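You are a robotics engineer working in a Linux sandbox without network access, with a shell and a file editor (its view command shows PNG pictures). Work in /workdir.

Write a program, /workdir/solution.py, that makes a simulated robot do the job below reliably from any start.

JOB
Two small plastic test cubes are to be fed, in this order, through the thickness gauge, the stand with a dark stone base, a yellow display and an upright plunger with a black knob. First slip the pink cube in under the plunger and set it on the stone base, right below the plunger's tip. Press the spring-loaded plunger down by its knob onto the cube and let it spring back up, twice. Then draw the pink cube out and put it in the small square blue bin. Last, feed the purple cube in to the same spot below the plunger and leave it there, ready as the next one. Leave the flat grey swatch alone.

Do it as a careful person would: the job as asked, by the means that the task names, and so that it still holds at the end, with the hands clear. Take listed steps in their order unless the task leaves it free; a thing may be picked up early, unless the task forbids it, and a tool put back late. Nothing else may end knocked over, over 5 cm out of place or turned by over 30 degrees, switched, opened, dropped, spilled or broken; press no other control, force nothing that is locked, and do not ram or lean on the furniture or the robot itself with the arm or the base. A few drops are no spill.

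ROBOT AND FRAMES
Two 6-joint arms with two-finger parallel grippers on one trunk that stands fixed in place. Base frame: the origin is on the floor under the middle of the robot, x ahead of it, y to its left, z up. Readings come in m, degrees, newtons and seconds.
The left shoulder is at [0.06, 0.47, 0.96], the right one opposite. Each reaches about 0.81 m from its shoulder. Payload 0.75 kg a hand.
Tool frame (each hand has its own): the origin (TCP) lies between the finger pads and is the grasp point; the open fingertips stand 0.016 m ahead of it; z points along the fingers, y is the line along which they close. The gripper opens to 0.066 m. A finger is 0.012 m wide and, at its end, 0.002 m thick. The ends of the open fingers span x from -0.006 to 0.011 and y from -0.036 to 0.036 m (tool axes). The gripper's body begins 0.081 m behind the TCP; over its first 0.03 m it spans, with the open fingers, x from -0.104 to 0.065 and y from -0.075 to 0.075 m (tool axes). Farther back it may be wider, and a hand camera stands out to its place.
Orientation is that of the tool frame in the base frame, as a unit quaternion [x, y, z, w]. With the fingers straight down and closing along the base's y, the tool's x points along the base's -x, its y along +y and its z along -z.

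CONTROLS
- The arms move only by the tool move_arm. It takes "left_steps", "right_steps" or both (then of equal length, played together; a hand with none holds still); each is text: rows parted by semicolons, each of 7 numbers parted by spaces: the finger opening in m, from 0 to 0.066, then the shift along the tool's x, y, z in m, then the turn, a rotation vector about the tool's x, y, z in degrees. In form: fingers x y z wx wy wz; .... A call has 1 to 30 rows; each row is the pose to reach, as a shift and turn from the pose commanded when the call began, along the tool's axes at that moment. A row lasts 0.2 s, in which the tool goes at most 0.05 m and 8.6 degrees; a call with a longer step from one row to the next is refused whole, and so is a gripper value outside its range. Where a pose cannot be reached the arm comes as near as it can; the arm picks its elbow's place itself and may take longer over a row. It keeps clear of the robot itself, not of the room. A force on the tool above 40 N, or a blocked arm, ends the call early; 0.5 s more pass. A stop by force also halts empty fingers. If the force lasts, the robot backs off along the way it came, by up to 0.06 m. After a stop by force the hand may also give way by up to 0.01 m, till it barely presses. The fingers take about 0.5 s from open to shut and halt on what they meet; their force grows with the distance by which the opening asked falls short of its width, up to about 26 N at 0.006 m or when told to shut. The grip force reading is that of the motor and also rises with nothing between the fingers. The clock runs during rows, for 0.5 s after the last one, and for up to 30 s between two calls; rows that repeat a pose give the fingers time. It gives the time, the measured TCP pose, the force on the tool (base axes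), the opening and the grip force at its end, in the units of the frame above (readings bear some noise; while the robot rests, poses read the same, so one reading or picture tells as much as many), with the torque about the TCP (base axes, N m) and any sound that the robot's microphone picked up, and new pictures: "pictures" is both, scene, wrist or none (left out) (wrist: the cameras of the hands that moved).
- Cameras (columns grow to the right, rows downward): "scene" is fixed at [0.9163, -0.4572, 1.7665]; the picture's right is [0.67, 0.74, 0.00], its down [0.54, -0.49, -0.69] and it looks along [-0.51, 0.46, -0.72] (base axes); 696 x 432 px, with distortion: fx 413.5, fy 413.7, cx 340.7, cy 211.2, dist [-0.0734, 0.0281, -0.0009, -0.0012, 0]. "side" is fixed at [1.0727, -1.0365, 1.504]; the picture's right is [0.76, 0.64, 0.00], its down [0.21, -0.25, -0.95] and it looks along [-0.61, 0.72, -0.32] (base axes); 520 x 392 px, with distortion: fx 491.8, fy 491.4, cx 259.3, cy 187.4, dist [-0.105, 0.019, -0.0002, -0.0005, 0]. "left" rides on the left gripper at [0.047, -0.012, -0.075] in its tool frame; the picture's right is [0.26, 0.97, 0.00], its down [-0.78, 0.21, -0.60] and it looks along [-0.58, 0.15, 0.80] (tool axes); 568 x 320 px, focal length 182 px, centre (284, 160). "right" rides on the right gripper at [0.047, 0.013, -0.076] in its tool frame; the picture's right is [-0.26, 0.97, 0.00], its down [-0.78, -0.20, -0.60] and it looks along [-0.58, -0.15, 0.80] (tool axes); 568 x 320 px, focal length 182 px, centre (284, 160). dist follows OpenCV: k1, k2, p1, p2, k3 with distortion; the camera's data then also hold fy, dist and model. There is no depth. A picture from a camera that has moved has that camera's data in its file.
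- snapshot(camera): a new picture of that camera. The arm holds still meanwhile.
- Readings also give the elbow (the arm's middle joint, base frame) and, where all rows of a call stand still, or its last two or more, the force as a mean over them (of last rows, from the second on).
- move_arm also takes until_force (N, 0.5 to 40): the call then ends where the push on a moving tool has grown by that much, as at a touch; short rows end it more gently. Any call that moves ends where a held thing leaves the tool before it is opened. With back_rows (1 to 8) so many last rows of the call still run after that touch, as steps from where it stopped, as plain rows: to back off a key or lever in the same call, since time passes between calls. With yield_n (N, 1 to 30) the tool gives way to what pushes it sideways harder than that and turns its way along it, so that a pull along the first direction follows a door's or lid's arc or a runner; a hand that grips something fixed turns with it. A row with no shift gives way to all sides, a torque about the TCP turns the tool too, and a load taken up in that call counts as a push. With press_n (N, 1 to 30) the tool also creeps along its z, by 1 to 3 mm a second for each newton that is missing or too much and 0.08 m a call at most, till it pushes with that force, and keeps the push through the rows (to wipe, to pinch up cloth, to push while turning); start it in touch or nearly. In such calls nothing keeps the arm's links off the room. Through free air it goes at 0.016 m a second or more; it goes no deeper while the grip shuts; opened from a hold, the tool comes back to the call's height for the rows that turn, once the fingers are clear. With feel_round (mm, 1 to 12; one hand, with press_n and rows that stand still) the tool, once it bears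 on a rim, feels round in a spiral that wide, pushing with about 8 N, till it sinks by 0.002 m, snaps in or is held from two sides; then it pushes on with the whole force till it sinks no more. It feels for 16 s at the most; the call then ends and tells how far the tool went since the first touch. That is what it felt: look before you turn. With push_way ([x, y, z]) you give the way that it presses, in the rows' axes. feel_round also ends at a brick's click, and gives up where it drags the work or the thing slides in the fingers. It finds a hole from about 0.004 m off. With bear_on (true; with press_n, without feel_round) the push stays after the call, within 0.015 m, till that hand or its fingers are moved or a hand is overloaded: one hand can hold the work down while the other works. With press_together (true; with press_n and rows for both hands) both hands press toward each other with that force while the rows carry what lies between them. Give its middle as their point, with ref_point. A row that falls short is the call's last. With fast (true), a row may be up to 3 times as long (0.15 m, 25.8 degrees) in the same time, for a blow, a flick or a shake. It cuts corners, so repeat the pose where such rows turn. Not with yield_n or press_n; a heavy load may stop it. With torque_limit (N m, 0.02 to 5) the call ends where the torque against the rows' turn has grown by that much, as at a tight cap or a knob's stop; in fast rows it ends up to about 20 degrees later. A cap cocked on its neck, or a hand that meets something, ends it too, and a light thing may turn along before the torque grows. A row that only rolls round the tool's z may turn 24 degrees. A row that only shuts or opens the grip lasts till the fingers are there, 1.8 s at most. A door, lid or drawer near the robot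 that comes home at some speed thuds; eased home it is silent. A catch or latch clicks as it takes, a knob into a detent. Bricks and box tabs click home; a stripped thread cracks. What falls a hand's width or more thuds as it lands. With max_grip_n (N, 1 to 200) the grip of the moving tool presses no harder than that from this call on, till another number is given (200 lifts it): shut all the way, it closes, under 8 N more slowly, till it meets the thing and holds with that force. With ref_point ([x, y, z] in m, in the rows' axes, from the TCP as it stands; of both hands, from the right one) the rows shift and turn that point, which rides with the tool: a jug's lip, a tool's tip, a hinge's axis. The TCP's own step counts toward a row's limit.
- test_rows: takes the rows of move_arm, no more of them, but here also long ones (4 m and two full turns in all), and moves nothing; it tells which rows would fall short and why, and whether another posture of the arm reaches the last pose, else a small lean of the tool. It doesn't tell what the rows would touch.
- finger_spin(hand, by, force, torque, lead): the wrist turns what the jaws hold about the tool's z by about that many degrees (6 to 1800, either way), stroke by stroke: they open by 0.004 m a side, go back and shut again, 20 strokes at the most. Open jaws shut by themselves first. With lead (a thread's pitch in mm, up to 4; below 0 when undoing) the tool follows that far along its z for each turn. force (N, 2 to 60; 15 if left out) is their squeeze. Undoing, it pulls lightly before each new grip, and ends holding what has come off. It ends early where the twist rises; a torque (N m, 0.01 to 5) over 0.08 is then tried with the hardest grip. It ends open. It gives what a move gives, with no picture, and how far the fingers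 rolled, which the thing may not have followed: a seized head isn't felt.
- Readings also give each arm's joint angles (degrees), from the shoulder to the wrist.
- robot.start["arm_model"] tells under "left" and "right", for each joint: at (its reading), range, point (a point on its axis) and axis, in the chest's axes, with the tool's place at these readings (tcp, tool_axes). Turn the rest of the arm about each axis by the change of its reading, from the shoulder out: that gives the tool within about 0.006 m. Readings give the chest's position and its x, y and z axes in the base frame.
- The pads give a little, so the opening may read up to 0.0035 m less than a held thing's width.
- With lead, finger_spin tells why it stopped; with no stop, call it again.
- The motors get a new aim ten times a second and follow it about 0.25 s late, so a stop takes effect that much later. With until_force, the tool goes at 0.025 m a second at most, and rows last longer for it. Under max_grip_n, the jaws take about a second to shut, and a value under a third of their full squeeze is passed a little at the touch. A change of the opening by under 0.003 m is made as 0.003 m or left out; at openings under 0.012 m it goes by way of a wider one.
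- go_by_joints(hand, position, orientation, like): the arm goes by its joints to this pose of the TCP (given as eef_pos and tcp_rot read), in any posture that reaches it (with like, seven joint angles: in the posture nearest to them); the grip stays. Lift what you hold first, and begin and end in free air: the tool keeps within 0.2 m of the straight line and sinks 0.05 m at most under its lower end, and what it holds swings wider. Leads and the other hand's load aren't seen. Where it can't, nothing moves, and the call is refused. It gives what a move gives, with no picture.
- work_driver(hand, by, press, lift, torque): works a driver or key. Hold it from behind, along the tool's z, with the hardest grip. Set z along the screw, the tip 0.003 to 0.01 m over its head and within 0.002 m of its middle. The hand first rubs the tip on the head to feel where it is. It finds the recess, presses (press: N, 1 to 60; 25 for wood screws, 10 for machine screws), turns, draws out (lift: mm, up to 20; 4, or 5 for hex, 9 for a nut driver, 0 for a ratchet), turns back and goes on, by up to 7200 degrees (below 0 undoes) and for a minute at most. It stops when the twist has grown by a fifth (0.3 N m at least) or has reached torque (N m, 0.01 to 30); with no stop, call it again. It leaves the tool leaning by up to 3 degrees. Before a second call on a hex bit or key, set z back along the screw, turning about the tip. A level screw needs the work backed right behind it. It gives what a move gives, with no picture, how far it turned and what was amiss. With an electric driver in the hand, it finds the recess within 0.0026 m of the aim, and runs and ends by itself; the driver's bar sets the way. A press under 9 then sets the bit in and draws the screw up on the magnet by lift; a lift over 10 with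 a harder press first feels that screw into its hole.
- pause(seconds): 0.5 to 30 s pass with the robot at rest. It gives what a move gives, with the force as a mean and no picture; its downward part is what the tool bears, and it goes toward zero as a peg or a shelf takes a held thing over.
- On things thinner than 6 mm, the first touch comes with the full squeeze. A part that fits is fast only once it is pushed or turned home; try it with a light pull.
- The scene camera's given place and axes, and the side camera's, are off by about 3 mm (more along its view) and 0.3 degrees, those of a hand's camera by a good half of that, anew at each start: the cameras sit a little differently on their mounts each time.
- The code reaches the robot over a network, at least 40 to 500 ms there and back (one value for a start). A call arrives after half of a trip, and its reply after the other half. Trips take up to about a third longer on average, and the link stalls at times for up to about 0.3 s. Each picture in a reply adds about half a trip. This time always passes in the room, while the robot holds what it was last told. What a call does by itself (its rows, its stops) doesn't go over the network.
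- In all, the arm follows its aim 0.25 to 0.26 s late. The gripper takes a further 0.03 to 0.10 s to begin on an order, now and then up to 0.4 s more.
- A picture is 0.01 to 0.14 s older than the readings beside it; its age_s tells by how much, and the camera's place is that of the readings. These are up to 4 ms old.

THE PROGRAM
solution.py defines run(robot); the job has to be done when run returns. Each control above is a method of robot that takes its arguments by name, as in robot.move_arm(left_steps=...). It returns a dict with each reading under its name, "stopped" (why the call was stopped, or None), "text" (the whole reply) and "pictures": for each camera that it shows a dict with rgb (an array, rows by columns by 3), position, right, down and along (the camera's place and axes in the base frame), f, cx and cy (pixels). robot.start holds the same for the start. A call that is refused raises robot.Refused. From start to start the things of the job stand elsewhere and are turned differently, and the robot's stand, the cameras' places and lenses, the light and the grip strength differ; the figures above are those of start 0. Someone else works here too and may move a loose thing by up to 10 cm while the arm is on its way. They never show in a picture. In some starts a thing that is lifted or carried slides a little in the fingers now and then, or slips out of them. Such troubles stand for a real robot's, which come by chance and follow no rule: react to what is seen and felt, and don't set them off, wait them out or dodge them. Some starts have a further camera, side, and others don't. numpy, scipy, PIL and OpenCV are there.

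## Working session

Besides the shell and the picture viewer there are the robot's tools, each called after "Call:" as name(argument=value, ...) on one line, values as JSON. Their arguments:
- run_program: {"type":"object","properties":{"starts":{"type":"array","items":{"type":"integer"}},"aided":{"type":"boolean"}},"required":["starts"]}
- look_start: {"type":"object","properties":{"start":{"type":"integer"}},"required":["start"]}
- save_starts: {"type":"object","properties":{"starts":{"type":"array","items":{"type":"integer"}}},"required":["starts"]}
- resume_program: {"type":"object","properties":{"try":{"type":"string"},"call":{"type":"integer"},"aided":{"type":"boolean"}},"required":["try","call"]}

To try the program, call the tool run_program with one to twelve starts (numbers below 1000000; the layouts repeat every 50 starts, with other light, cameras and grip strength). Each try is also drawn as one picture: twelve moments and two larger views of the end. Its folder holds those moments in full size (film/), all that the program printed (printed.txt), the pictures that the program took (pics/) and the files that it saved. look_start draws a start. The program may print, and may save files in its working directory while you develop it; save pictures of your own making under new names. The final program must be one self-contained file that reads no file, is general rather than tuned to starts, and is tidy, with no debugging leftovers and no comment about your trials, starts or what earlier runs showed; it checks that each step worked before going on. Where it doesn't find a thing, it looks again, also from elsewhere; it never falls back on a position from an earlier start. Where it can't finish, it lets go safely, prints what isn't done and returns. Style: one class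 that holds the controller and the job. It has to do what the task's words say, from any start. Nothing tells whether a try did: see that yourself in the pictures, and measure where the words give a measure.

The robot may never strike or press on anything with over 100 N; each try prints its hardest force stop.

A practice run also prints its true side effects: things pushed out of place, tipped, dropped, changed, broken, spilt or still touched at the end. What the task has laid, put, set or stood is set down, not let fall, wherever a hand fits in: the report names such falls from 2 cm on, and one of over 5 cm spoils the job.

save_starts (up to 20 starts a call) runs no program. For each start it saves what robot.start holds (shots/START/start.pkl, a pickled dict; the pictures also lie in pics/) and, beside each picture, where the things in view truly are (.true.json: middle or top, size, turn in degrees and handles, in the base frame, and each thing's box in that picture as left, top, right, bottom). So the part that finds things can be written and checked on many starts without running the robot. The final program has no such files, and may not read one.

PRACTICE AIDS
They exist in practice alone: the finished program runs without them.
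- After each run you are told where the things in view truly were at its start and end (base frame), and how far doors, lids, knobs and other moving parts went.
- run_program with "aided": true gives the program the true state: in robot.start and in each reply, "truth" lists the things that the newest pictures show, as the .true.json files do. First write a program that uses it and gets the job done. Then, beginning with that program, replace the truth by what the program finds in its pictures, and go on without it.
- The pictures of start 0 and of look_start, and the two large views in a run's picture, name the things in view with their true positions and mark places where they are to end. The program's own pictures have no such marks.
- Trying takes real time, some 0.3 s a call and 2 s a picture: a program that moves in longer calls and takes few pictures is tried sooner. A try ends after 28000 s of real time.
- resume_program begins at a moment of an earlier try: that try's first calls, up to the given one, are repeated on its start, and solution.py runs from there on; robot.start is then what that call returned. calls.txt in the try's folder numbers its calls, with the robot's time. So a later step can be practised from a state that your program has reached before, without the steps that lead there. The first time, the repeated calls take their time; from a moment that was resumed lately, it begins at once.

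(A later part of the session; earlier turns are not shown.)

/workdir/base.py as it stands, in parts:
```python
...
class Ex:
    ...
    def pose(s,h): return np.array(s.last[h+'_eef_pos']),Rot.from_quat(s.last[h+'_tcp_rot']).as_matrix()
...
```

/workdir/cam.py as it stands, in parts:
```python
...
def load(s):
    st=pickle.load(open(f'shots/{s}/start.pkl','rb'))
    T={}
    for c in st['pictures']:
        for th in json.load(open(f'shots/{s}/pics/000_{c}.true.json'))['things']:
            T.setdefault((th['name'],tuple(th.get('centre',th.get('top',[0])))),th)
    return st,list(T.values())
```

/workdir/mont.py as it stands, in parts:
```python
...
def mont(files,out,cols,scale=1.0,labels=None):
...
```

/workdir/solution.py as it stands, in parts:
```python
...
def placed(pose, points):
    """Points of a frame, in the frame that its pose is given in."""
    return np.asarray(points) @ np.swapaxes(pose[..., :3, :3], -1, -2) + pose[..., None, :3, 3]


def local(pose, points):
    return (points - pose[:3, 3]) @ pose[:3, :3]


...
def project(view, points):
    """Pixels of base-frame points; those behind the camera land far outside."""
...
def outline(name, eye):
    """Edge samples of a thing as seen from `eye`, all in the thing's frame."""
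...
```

```bash
cd /workdir && ls runs/006_start0 && cat runs/006_start0/printed.txt | cut -c1-230
```

```text
calls.txt
film
film.png
log.pkl
pics
printed.txt
solution.py
[6] travel right [446.0, -108.0, 1012.0] az 50 pitch 58 q [41.0, 14.0, 87.0, 6.0, 48.0, -12.0] miss [-0.7, -1.0, -5.7]
[6] look right ['bin', 'gauge'] bin [591.9, -217.0, 859.8]/12 gauge [515.8, -10.4, 891.0]/-1 err [-0.3, -0.1, -0.1, -0.3, 1.8, -2.9] [-0.2, -0.4, -0.2]
[8] travel right [479.0, -118.0, 1006.0] az 70 pitch 50 q [32.0, 18.0, 85.0, 32.0, 48.0, -54.0] miss [0.6, -1.1, -2.0]
[8] look right ['gauge'] gauge [516.1, -9.5, 891.0]/-1 err [-0.4, 0.1, -0.2, -0.2, 1.5, -3.2] [0.4, -0.3, -0.8]
[13] travel right [406.0, -59.0, 1006.0] az 20 pitch 50 q [58.0, 17.0, 88.0, -32.0, 47.0, 55.0] miss [-1.0, 0.5, -7.2]
[13] look right ['bin', 'gauge'] bin [599.5, -218.8, 858.8]/12 gauge [516.4, -10.7, 891.0]/-1 err [-0.6, 0.1, -0.3, -0.3, 1.6, -3.9] [0.9, 0.8, -0.2]
[17] travel right [303.0, -8.0, 931.0] az -0 pitch 39 q [79.0, 30.0, 85.0, -57.0, 67.0, 105.0] miss [-0.6, 1.2, 2.5]
[17] look right ['gauge', 'pink', 'purple'] gauge [516.8, -10.5, 891.0]/-1 pink [369.1, -22.4, 869.8]/83 purple [379.3, -115.0, 869.2]/24 err [-0.5, 0.1, -0.3, -0.3, 1.5, -4.0] [0.4, 0.7, -0.2]
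[18] travel right [312.0, -15.0, 933.0] az -7 pitch 39 q [78.0, 33.0, 82.0, -54.0, 72.0, 107.0] miss [-1.8, 0.6, -3.6]
[18] look right ['gauge', 'pink', 'purple'] gauge [517.0, -10.4, 891.0]/-1 pink [370.3, -22.8, 869.5]/83 purple [379.4, -115.1, 869.4]/24 err [-0.5, 0.0, -0.3, -0.3, 1.4, -3.9] [0.3, 0.6, -0.2]
   glide [346.4, -19.8, 899.2] miss [1.0, 1.6, 4.8] F [-0.4, 3.3, 5.4] w 0.042
   glide [346.4, -19.8, 899.2] miss [0.8, -0.8, 0.5] F [0.6, 2.2, 5.6] w 0.042
[22] look right ['gauge', 'pink', 'purple'] gauge [517.0, -10.4, 891.0]/-1 pink [370.2, -22.9, 869.4]/83 purple [379.5, -115.7, 869.4]/23 err [-0.5, 0.0, -0.3, -0.3, 1.4, -3.9] [0.2, 0.5, -0.2]
   glide [366.0, -22.4, 879.3] miss [-1.0, -1.8, -1.3] F [-6.6, -15.4, 4.8] w 0.0418
   glide [366.0, -22.4, 879.3] miss [0.2, -0.2, -1.6] F [-5.1, -16.1, 2.5] w 0.042
   glide [366.0, -22.4, 879.3] miss [0.4, -0.2, -0.8] F [1.3, 3.3, -8.2] w 0.042
   glide [366.5, -22.4, 909.2] miss [-0.8, 0.1, -1.7] F [0.3, -0.4, -8.8] w 0.019
[29] look right ['gauge', 'pink', 'purple'] gauge [517.1, -10.4, 891.0]/-1 held [4.5, 0.1, 8.8] p-40 purple [378.7, -114.5, 869.7]/24 err [-0.5, 0.0, -0.3, -0.3, 1.4, -3.8] [0.2, 0.5, -0.1]
[31] travel right [408.0, -9.0, 931.0] az -1 pitch 24 q [70.0, 38.0, 82.0, -77.0, 63.0, 112.0] miss [0.8, 0.1, -1.3]
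[31] look right ['bin', 'gauge', 'pink'] bin [600.1, -219.9, 860.9]/17 gauge [517.1, -10.3, 891.0]/-1 held [4.7, 0.1, 8.6] p-39 err [-0.5, -0.0, -0.3, -0.3, 1.3, -3.8] [0.1, 0.6, -0.0]
   glide [468.2, -9.9, 924.1] miss [0.2, 0.3, 0.3] F [-8.2, -17.0, 3.1] w 0.019
[34] look right ['bin', 'gauge', 'pink'] bin [599.2, -221.2, 860.3]/13 gauge [516.7, -10.5, 891.0]/-1 held [4.9, 0.3, 8.3] p-39 err [-0.5, -0.0, -0.4, -0.3, 1.4, -3.7] [0.6, 0.8, 0.1]
   glide [508.1, -10.7, 919.2] miss [-0.2, -0.5, -0.3] F [-11.0, -17.9, 3.6] w 0.019
[36] look right ['bin', 'gauge'] bin [572.7, -194.7, 860.6]/28 gauge [516.4, -10.8, 891.0]/-1 err [-0.5, 0.0, -0.4, -0.3, 1.4, -3.7] [0.9, 0.9, 0.1]
   glide [507.8, -10.9, 916.2] miss [0.2, 0.1, -0.1] F [-9.6, -17.9, 2.7] w 0.019
   glide [507.8, -10.9, 912.2] miss [0.1, -0.8, -0.7] F [-1.0, 0.1, 4.5] w 0.019
   push at [508.6, -11.7, 911.4] miss [0.8, -0.8, 2.9] F [-0.6, 0.8, 6.8]
   glide [467.8, -10.5, 924.2] miss [0.7, 0.5, -2.6] F [9.5, 19.0, -6.9] w 0.042
   glide [407.8, -9.8, 931.2] miss [-0.4, -1.2, 1.6] F [7.8, 17.7, -6.0] w 0.042
[49] travel right [460.0, -74.0, 972.0] az 40 pitch 50 q [46.0, 18.0, 91.0, -9.0, 31.0, 12.0] miss [0.6, -0.0, 2.3]
[49] look right ['bin', 'gauge', 'pink'] bin [594.5, -217.3, 860.8]/12 gauge [516.2, -11.0, 891.0]/-1 pink [513.0, -13.6, 903.7]/-1 err [-0.5, -0.0, -0.3, -0.4, 1.6, -3.5] [1.0, 1.0, 0.2]
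the pink cube rests 3.8 mm from the spot below the tip
done: set the pink cube under the plunger
[53] travel right [451.0, -50.0, 1177.0] az 34 pitch 24 q [53.0, 7.0, 81.0, -34.0, 32.0, 38.0] miss [-0.7, -1.4, 2.5]
[53] look right ['gauge'] gauge [516.6, -10.5, 891.0]/-1 err [-0.5, 0.0, -0.4, -0.4, 1.6, -3.5] [1.0, 1.1, 0.5]
   glide [500.5, -15.8, 1167.1] miss [-1.4, 1.1, -2.4] F [-12.4, -15.2, -8.4] w 0.0
   glide [500.8, -15.8, 1159.1] miss [3.3, -2.8, -1.2] F [14.5, 19.4, 6.2] w 0.0
   glide [500.8, -15.8, 1159.1] miss [0.9, -0.4, -0.9] F [10.5, 13.1, 1.8] w 0.0
   push at [501.1, -14.8, 1154.1] miss [0.1, 1.0, 1.9] F [14.5, 17.6, 6.3]
   push at [500.0, -15.8, 1150.2] miss [-1.2, -0.1, 2.0] F [10.6, 14.3, 2.8]
   push at [501.4, -17.2, 1148.0] miss [0.1, -1.5, 3.8] F [12.2, 12.9, 4.0]
   push at [500.1, -16.1, 1144.2] miss [-1.2, -0.3, 2.2] F [6.6, 9.6, 4.1]
   push at [499.4, -15.6, 1142.8] miss [-2.0, 0.2, 4.5] F [6.2, 8.0, 2.8]
   push at [500.5, -16.8, 1138.8] miss [-1.0, -1.0, 1.9] F [8.1, 10.5, 7.3]
   push at [501.4, -16.7, 1136.8] miss [-0.2, -0.9, 3.9] F [5.3, 7.1, 5.8]
   push at [501.5, -17.2, 1136.0] miss [-0.2, -1.5, 5.2] F [1.8, 4.0, 5.1]
   push at [501.0, -16.7, 1133.7] miss [-0.7, -0.9, 3.6] F [-1.1, -0.4, 6.2]
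   push at [501.6, -15.8, 1129.2] miss [-0.2, -0.0, 1.5] F [0.4, 2.2, 7.0]
   push at [503.2, -15.9, 1123.3] miss [1.3, -0.2, 0.1] F [0.3, 1.6, 7.0]
   push at [502.9, -14.8, 1120.1] miss [0.8, 0.9, 2.9] F [7.8, 11.5, 12.3]
   push at [501.4, -14.3, 1120.2] miss [-0.9, 1.4, 6.0] F [7.1, 9.1, 12.5]
   push at [500.5, -15.0, 1119.9] miss [-1.7, 0.7, 5.5] F [6.4, 12.1, 14.1]
depths [-5.  -1.   2.9  5.1  8.8 10.2 14.3 16.3 17.1 19.4 23.9 29.9 33.  32.8
 33.1] [6.4, 12.1, 14.1]
   glide [500.4, -15.8, 1169.1] miss [-1.2, 2.9, 0.6] F [-12.2, -16.9, -8.6] w 0.0
   glide [500.5, -15.8, 1167.1] miss [0.1, 1.4, 0.5] F [13.8, 18.6, 5.3] w 0.0
   glide [500.8, -15.8, 1159.1] miss [0.0, -0.3, 0.3] F [13.8, 19.6, 5.7] w 0.0
   push at [500.4, -16.0, 1154.2] miss [-0.6, -0.2, 0.7] F [13.6, 19.4, 6.0]
   push at [500.1, -16.1, 1150.8] miss [-1.0, -0.4, 2.5] F [12.6, 18.4, 6.0]
   push at [501.6, -18.0, 1147.1] miss [0.3, -2.3, 2.3] F [11.8, 16.1, 6.2]
   push at [501.7, -18.0, 1146.6] miss [0.3, -2.3, 5.5] F [5.1, 6.5, 1.7]
   push at [500.8, -16.8, 1146.4] miss [-0.5, -1.0, 5.7] F [4.7, 7.0, 5.8]
   push at [501.2, -16.2, 1142.7] miss [-0.2, -0.4, 2.3] F [-1.1, -3.1, 0.2]
   push at [501.0, -16.7, 1140.0] miss [-0.5, -0.9, 3.2] F [4.5, 3.9, 5.5]
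   push at [500.6, -16.8, 1138.2] miss [-1.0, -1.1, 4.1] F [2.2, 1.5, 6.8]
   push at [500.1, -15.0, 1133.9] miss [-1.5, 0.8, 1.7] F [1.5, 1.7, 6.6]
   push at [501.2, -15.1, 1128.3] miss [-0.6, 0.6, 0.4] F [-2.7, -3.2, 2.4]
   push at [501.9, -16.1, 1123.0] miss [-0.1, -0.4, 0.6] F [-0.2, 1.1, 6.5]
   push at [502.2, -15.7, 1120.6] miss [-0.0, -0.0, 3.5] F [2.2, 4.1, 9.2]
   push at [502.1, -14.9, 1120.0] miss [-0.1, 0.8, 5.4] F [6.6, 11.1, 14.1]
   push at [502.3, -15.3, 1119.8] miss [0.0, 0.4, 5.7] F [6.5, 11.8, 14.3]
depths [-6.4 -1.1  2.3  6.   6.5  6.7 10.3 13.  14.9 19.2 24.8 30.1 32.5 33.1
 33.2] [6.5, 11.8, 14.3]
   glide [500.4, -15.8, 1169.1] miss [0.1, 0.3, -0.2] F [-11.5, -16.6, -9.3] w 0.0
   glide [450.7, -49.9, 1177.1] miss [-0.7, -3.4, 2.1] F [11.6, 15.1, 5.0] w 0.0
[100] travel right [426.0, -102.0, 995.0] az 40 pitch 50 q [47.0, 9.0, 99.0, -9.0, 32.0, 13.0] miss [0.8, -0.3, 5.7]
[100] look right ['bin', 'gauge', 'pink'] bin [597.1, -216.2, 860.3]/11 gauge [516.6, -10.4, 891.0]/-1 pink [513.7, -12.9, 903.6]/-1 err [-0.5, -0.0, -0.4, -0.4, 1.6, -3.6] [1.2, 1.1, 0.6]
after pressing 0.003510837708353184
done: press the plunger twice
[107] travel right [433.0, -11.0, 926.0] az -1 pitch 22 q [68.0, 41.0, 80.0, -79.0, 61.0, 112.0] miss [-1.3, -0.6, -7.5]
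[107] look right ['bin', 'gauge', 'pink'] bin [601.6, -222.1, 860.7]/11 gauge [516.7, -10.6, 891.0]/-1 pink [513.5, -12.3, 901.8]/80 err [-0.5, -0.1, -0.3, -0.4, 1.5, -3.6] [1.1, 1.0, 0.6]
[109] travel right [434.0, 1.0, 925.0] az -10 pitch 22 q [69.0, 47.0, 66.0, -73.0, 72.0, 108.0] miss [-2.2, -1.9, -3.6]
[109] look right ['bin', 'gauge', 'pink'] bin [599.5, -221.3, 861.1]/14 gauge [516.6, -10.7, 891.0]/-1 pink [512.6, -12.6, 901.9]/70 err [-0.5, -0.1, -0.3, -0.4, 1.5, -3.6] [1.1, 1.1, 0.5]
[111] travel right [434.0, 5.0, 925.0] az -12 pitch 22 q [69.0, 51.0, 60.0, -72.0, 75.0, 107.0] miss [0.6, 0.1, -0.3]
[111] look right ['bin', 'gauge', 'pink'] bin [601.0, -222.4, 860.9]/12 gauge [516.6, -10.7, 891.0]/-1 pink [509.5, -10.4, 902.0]/59 err [-0.5, -0.1, -0.3, -0.4, 1.5, -3.6] [1.1, 1.1, 0.5]
[125] travel right [468.0, -80.0, 924.0] az 59 pitch 19 q [36.0, 25.0, 111.0, 137.0, 33.0, -151.0] miss [2.9, 2.4, 4.9]
[125] look right ['gauge', 'pink'] gauge [516.5, -10.9, 891.0]/-1 pink [515.5, -11.9, 901.4]/89 err [-0.5, -0.1, -0.2, -0.4, 1.4, -3.6] [1.2, 0.7, 0.7]
put the pink cube in the bin: the pink cube doesn't stay in place
[130] travel right [514.0, -92.0, 924.0] az 89 pitch 22 q [23.0, 38.0, 84.0, 81.0, 58.0, -115.0] miss [-2.6, -1.6, -2.5]
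[130] look right ['gauge', 'pink'] gauge [516.5, -11.0, 891.0]/-1 pink [518.1, -9.5, 901.5]/76 err [-0.4, -0.1, -0.2, -0.5, 1.3, -3.6] [1.3, 0.6, 0.8]
[132] travel right [504.0, -89.0, 924.0] az 80 pitch 22 q [26.0, 34.0, 93.0, 92.0, 49.0, -120.0] miss [-2.5, -0.2, -4.5]
[132] look right ['gauge', 'pink'] gauge [516.4, -11.1, 891.0]/-1 pink [516.4, -9.7, 901.4]/-1 err [-0.4, -0.1, -0.2, -0.5, 1.3, -3.6] [1.3, 0.5, 0.7]
[134] travel right [509.0, -90.0, 924.0] az 85 pitch 22 q [24.0, 36.0, 88.0, 86.0, 54.0, -117.0] miss [0.8, 0.1, 2.5]
[134] look right ['gauge', 'pink'] gauge [516.4, -11.1, 891.0]/-1 pink [516.8, -8.1, 901.4]/-2 err [-0.4, -0.1, -0.2, -0.5, 1.3, -3.6] [1.3, 0.5, 0.8]
   glide [513.6, -42.4, 915.1] miss [1.3, 0.1, -0.6] F [-14.4, -9.7, 4.2] w 0.0418
[137] look right ['gauge', 'pink'] gauge [516.3, -11.1, 891.0]/-1 pink [515.9, -10.2, 901.4]/-2 err [-0.5, -0.1, -0.2, -0.5, 1.3, -3.6] [1.4, 0.4, 0.7]
   glide [515.3, -17.1, 909.6] miss [-0.3, 0.7, -1.3] F [-13.4, -9.2, 4.1] w 0.0418
   glide [508.6, -90.3, 924.3] miss [-1.5, -0.7, -4.4] F [16.4, 9.0, -8.4] w 0.019
[143] look right ['gauge', 'pink'] gauge [516.3, -11.1, 891.0]/-1 held [6.2, -0.4, 7.5] p-22 err [-0.5, -0.1, -0.2, -0.5, 1.4, -3.6] [1.4, 0.4, 0.7]
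[150] travel right [535.0, -234.0, 962.0] az 10 pitch 70 q [29.0, 23.0, 79.0, -7.0, 59.0, 22.0] miss [0.8, 0.6, 1.4]
[150] look right ['bin', 'gauge', 'pink'] bin [596.0, -215.5, 859.3]/13 gauge [516.4, -11.1, 891.0]/-1 held [3.8, 1.1, 0.9] p-37 err [-0.5, -0.1, -0.3, -0.6, 1.5, -3.5] [1.1, 0.4, 0.8]
[154] travel right [530.0, -228.0, 961.0] az 10 pitch 70 q [30.0, 23.0, 80.0, -8.0, 59.0, 23.0] miss [0.5, -0.6, -0.1]
[154] look right ['bin', 'gauge'] bin [596.2, -215.9, 859.0]/13 gauge [516.4, -11.1, 891.0]/-1 err [-0.5, -0.1, -0.3, -0.6, 1.5, -3.5] [1.1, 0.4, 0.7]
   glide [587.8, -218.5, 936.1] miss [-1.8, -0.7, 0.8] F [-19.8, -10.7, -2.7] w 0.019
   glide [594.7, -217.3, 908.1] miss [-0.6, -2.4, -2.9] F [-2.1, -0.5, 4.4] w 0.019
   glide [594.7, -217.3, 908.1] miss [2.6, 0.3, 2.7] F [-2.9, -1.9, -7.0] w 0.019
   glide [594.7, -217.3, 908.1] miss [0.3, 0.6, -0.4] F [20.4, 10.8, -2.0] w 0.019
   glide [599.6, -216.4, 886.0] miss [-0.5, 0.2, 1.6] F [0.9, 1.7, 9.1] w 0.019
   glide [530.7, -228.6, 961.1] miss [0.3, 0.9, 5.1] F [19.5, 10.9, 0.9] w 0.032
[169] travel right [556.0, -244.0, 962.0] az 20 pitch 80 q [25.0, 33.0, 62.0, -1.0, 76.0, 5.0] miss [-2.0, 0.0, -6.1]
[169] look right ['bin'] bin [595.5, -216.9, 860.6]/12 err [-0.5, -0.1, -0.3, -0.6, 1.5, -3.5] [1.1, 0.4, 0.7]
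done: put the pink cube in the bin
[176] travel right [402.0, -167.0, 933.0] az 114 pitch 39 q [22.0, 24.0, 96.0, 54.0, 73.0, -116.0] miss [0.3, -0.8, 0.1]
[176] look right ['gauge', 'purple'] gauge [516.4, -11.1, 891.1]/-1 purple [378.8, -114.7, 869.3]/23 err [-0.5, -0.0, -0.3, -0.6, 1.5, -3.6] [1.0, 0.3, 0.7]
   glide [388.4, -136.8, 899.0] miss [-0.4, -0.6, 0.9] F [1.1, -0.5, 5.2] w 0.042
[178] look right ['gauge', 'purple'] gauge [516.4, -11.1, 891.1]/-1 purple [378.4, -114.8, 869.3]/22 err [-0.5, -0.1, -0.3, -0.7, 1.5, -3.5] [1.0, 0.4, 0.7]
   glide [380.1, -118.7, 879.1] miss [-0.3, 0.5, -0.0] F [0.1, -0.5, 4.7] w 0.042
   glide [379.7, -118.1, 909.0] miss [-0.2, 0.1, -0.2] F [-0.6, -0.1, -9.5] w 0.019
[183] look right ['gauge', 'purple'] gauge [516.4, -11.1, 891.1]/-1 held [5.9, -0.0, 9.2] p-38 err [-0.5, -0.1, -0.2, -0.7, 1.5, -3.5] [1.0, 0.4, 0.7]
[186] travel right [506.0, -119.0, 932.0] az 84 pitch 24 q [21.0, 32.0, 92.0, 82.0, 55.0, -116.0] miss [-0.6, -1.4, -0.2]
[186] look right ['gauge', 'purple'] gauge [516.4, -11.1, 891.1]/-1 held [5.7, 0.1, 9.3] p-38 err [-0.5, -0.1, -0.3, -0.6, 1.6, -3.6] [1.0, 0.3, 0.7]
   glide [511.6, -59.8, 925.3] miss [2.7, -0.1, -0.7] F [-7.9, -5.8, 3.7] w 0.019
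[189] look right ['gauge', 'purple'] gauge [516.3, -11.2, 891.1]/-1 held [5.7, 0.2, 9.5] p-38 err [-0.5, -0.1, -0.3, -0.6, 1.5, -3.6] [1.0, 0.2, 0.7]
   glide [515.6, -20.2, 920.3] miss [-1.2, 0.3, -1.1] F [-15.6, -11.2, 2.7] w 0.019
[191] look right ['gauge', 'purple'] gauge [516.3, -11.1, 891.1]/-1 held [5.2, -0.0, 10.2] p-38 err [-0.5, -0.0, -0.3, -0.6, 1.6, -3.5] [1.0, 0.3, 0.8]
   glide [515.4, -21.0, 917.3] miss [1.1, 0.8, 0.9] F [-1.6, -1.5, 4.1] w 0.019
   glide [515.4, -21.0, 917.3] miss [-0.7, 1.2, 1.2] F [3.7, 3.7, 3.4] w 0.019
   glide [515.4, -21.0, 917.3] miss [0.5, -0.4, -0.1] F [-15.6, -10.4, 3.1] w 0.019
   glide [515.4, -21.0, 913.3] miss [-0.6, -0.1, 0.0] F [3.6, 0.2, 4.7] w 0.019
   push at [514.8, -21.5, 912.2] miss [-0.6, -0.5, 1.9] F [-8.2, -6.4, 6.7]
   push at [515.5, -20.5, 912.2] miss [0.1, 0.5, 3.0] F [-14.5, -10.7, 9.3]
   glide [511.4, -60.8, 925.3] miss [-1.4, 1.0, -7.1] F [17.9, 10.8, -7.1] w 0.042
   glide [505.4, -120.5, 932.3] miss [1.4, -0.3, 3.0] F [15.8, 8.1, -6.8] w 0.042
[207] travel right [443.0, -117.0, 995.0] az 50 pitch 50 q [40.0, 9.0, 99.0, 13.0, 32.0, -19.0] miss [-2.0, -0.7, 1.3]
[207] look right ['bin', 'gauge', 'purple'] bin [595.2, -217.1, 861.4]/12 gauge [516.2, -11.3, 891.1]/-1 purple [514.5, -14.8, 902.5]/-4 err [-0.4, -0.2, -0.2, -0.5, 1.5, -3.6] [1.6, 0.1, 0.5]
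the purple cube rests 3.7 mm from the spot below the tip
done: set the purple cube under the plunger
[212] travel right [282.0, -393.0, 1160.0] az -147 pitch 88 q [20.0, -21.0, 91.0, -1.0, 110.0, -2.0] miss [-3.1, -2.9, 4.7]
```

```bash
cd /workdir && ls runs/006_start0/film runs/ && cat mont.py cam.py
```

```text
runs/:
004_start0
005_start0
005_start1
006_start0

runs/006_start0/film:
00_0s.png
01_18s.png
02_29s.png
03_49s.png
04_66s.png
05_83s.png
06_95s.png
07_119s.png
08_140s.png
09_167s.png
10_186s.png
11_212s.png
import cv2,sys,numpy as np
def mont(files,out,cols,scale=1.0,labels=None):
    ims=[cv2.imread(f) if isinstance(f,str) else f for f in files]
    ims=[cv2.resize(i,None,fx=scale,fy=scale,interpolation=cv2.INTER_AREA if scale<1 else cv2.INTER_CUBIC) for i in ims]
    h=max(i.shape[0] for i in ims);w=max(i.shape[1] for i in ims)
    rows=(len(ims)+cols-1)//cols
    M=np.zeros((rows*h,cols*w,3),np.uint8)
    for k,i in enumerate(ims):
        r,c=divmod(k,cols);M[r*h:r*h+i.shape[0],c*w:c*w+i.shape[1]]=i
        if labels: cv2.putText(M,str(labels[k]),(c*w+4,r*h+16),0,0.55,(0,255,255),2)
    cv2.imwrite(out,M)
if __name__=='__main__':
    mont(sys.argv[4:],sys.argv[1],int(sys.argv[2]),float(sys.argv[3]),[f.split('/')[-1][:-4] for f in sys.argv[4:]])
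import numpy as np, cv2, pickle, json
def proj(p,X):
    X=np.atleast_2d(np.asarray(X,float))-np.asarray(p['position'])
    z=X@np.asarray(p['along']); x=X@np.asarray(p['right'])/z; y=X@np.asarray(p['down'])/z
    d=p.get('dist')
    if d is not None:
        k1,k2,p1,p2,k3=d; r2=x*x+y*y; k=1+k1*r2+k2*r2**2+k3*r2**3
        x,y=x*k+2*p1*x*y+p2*(r2+2*x*x), y*k+p1*(r2+2*y*y)+2*p2*x*y
    return np.stack([p['f']*x+p['cx'],p.get('fy',p['f'])*y+p['cy']],1)
def load(s):
    st=pickle.load(open(f'shots/{s}/start.pkl','rb'))
    T={}
    for c in st['pictures']:
        for th in json.load(open(f'shots/{s}/pics/000_{c}.true.json'))['things']:
            T.setdefault((th['name'],tuple(th.get('centre',th.get('top',[0])))),th)
    return st,list(T.values())
```

View /workdir/runs/006_start0/film.png

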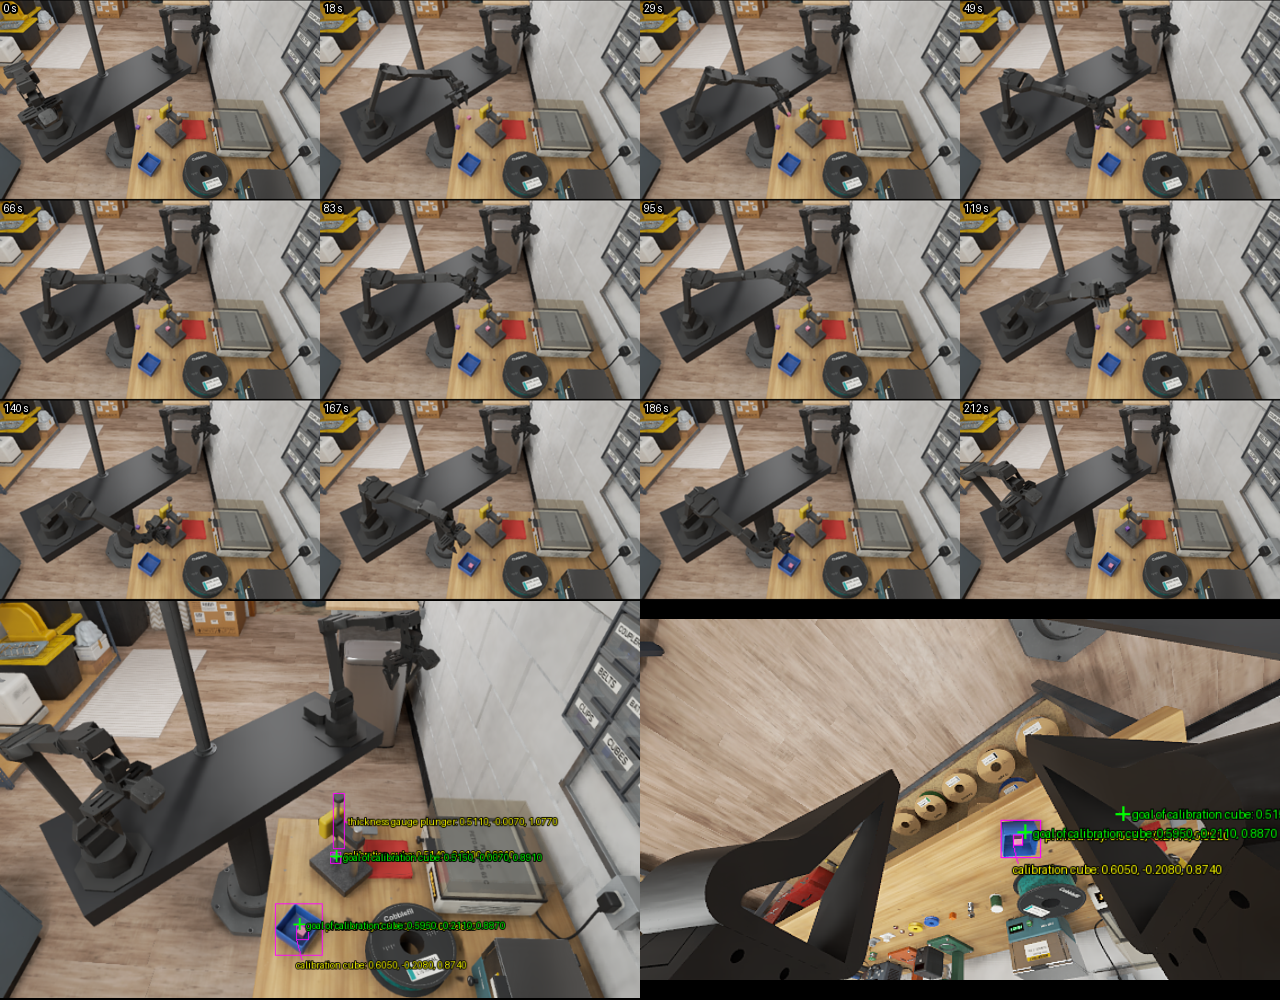

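```bash
cd /workdir && cat > ov.py <<'E'
import sys,pickle,cv2,numpy as np
from types import SimpleNamespace
import solution as S
from mont import mont
def overlay(e,k=2,draw=True):
    im=cv2.resize(e['rgb'][:,:,::-1].copy(),None,fx=k,fy=k,interpolation=cv2.INTER_CUBIC)
    v=SimpleNamespace(pose=e['pose'],lens=e['lens'],dist=e['dist'])
    th=dict(e['things'])
    if e.get('held'): th[e['held'][0]]=e['held'][1]
    if draw:
      for n,p in th.items():
        try: pts=S.outline(n,S.local(p,v.pose[:3,3]))[0]
        except Exception: continue
        px=S.project(v,S.placed(p,pts))
        for x,y in px:
            if abs(x)<2000 and abs(y)<2000: cv2.circle(im,(int((x+.5)*k),int((y+.5)*k)),1,(0,255,0) if n in e['seen'] else (0,0,255),-1)
    return im
if __name__=='__main__':
    L=pickle.load(open(f'runs/{sys.argv[1]}/log.pkl','rb'))
    ts=[float(a) for a in sys.argv[3:]]
    idx=[int(np.argmin([abs(e['t']-t) for e in L])) for t in ts] if ts else range(len(L))
    k=2 if len(idx)<=4 else 1
    mont([overlay(L[i],k) for i in idx],sys.argv[2],2 if k==2 else 3,0.85 if k==2 else 1.0,[f"{L[i]['t']:.0f} {L[i]['cam']}" for i in idx])
E
python3 ov.py 006_start0 w/a.png 36 49 107 109 111 125 130 143 150 154 191 207
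```

```text
(no output)
```

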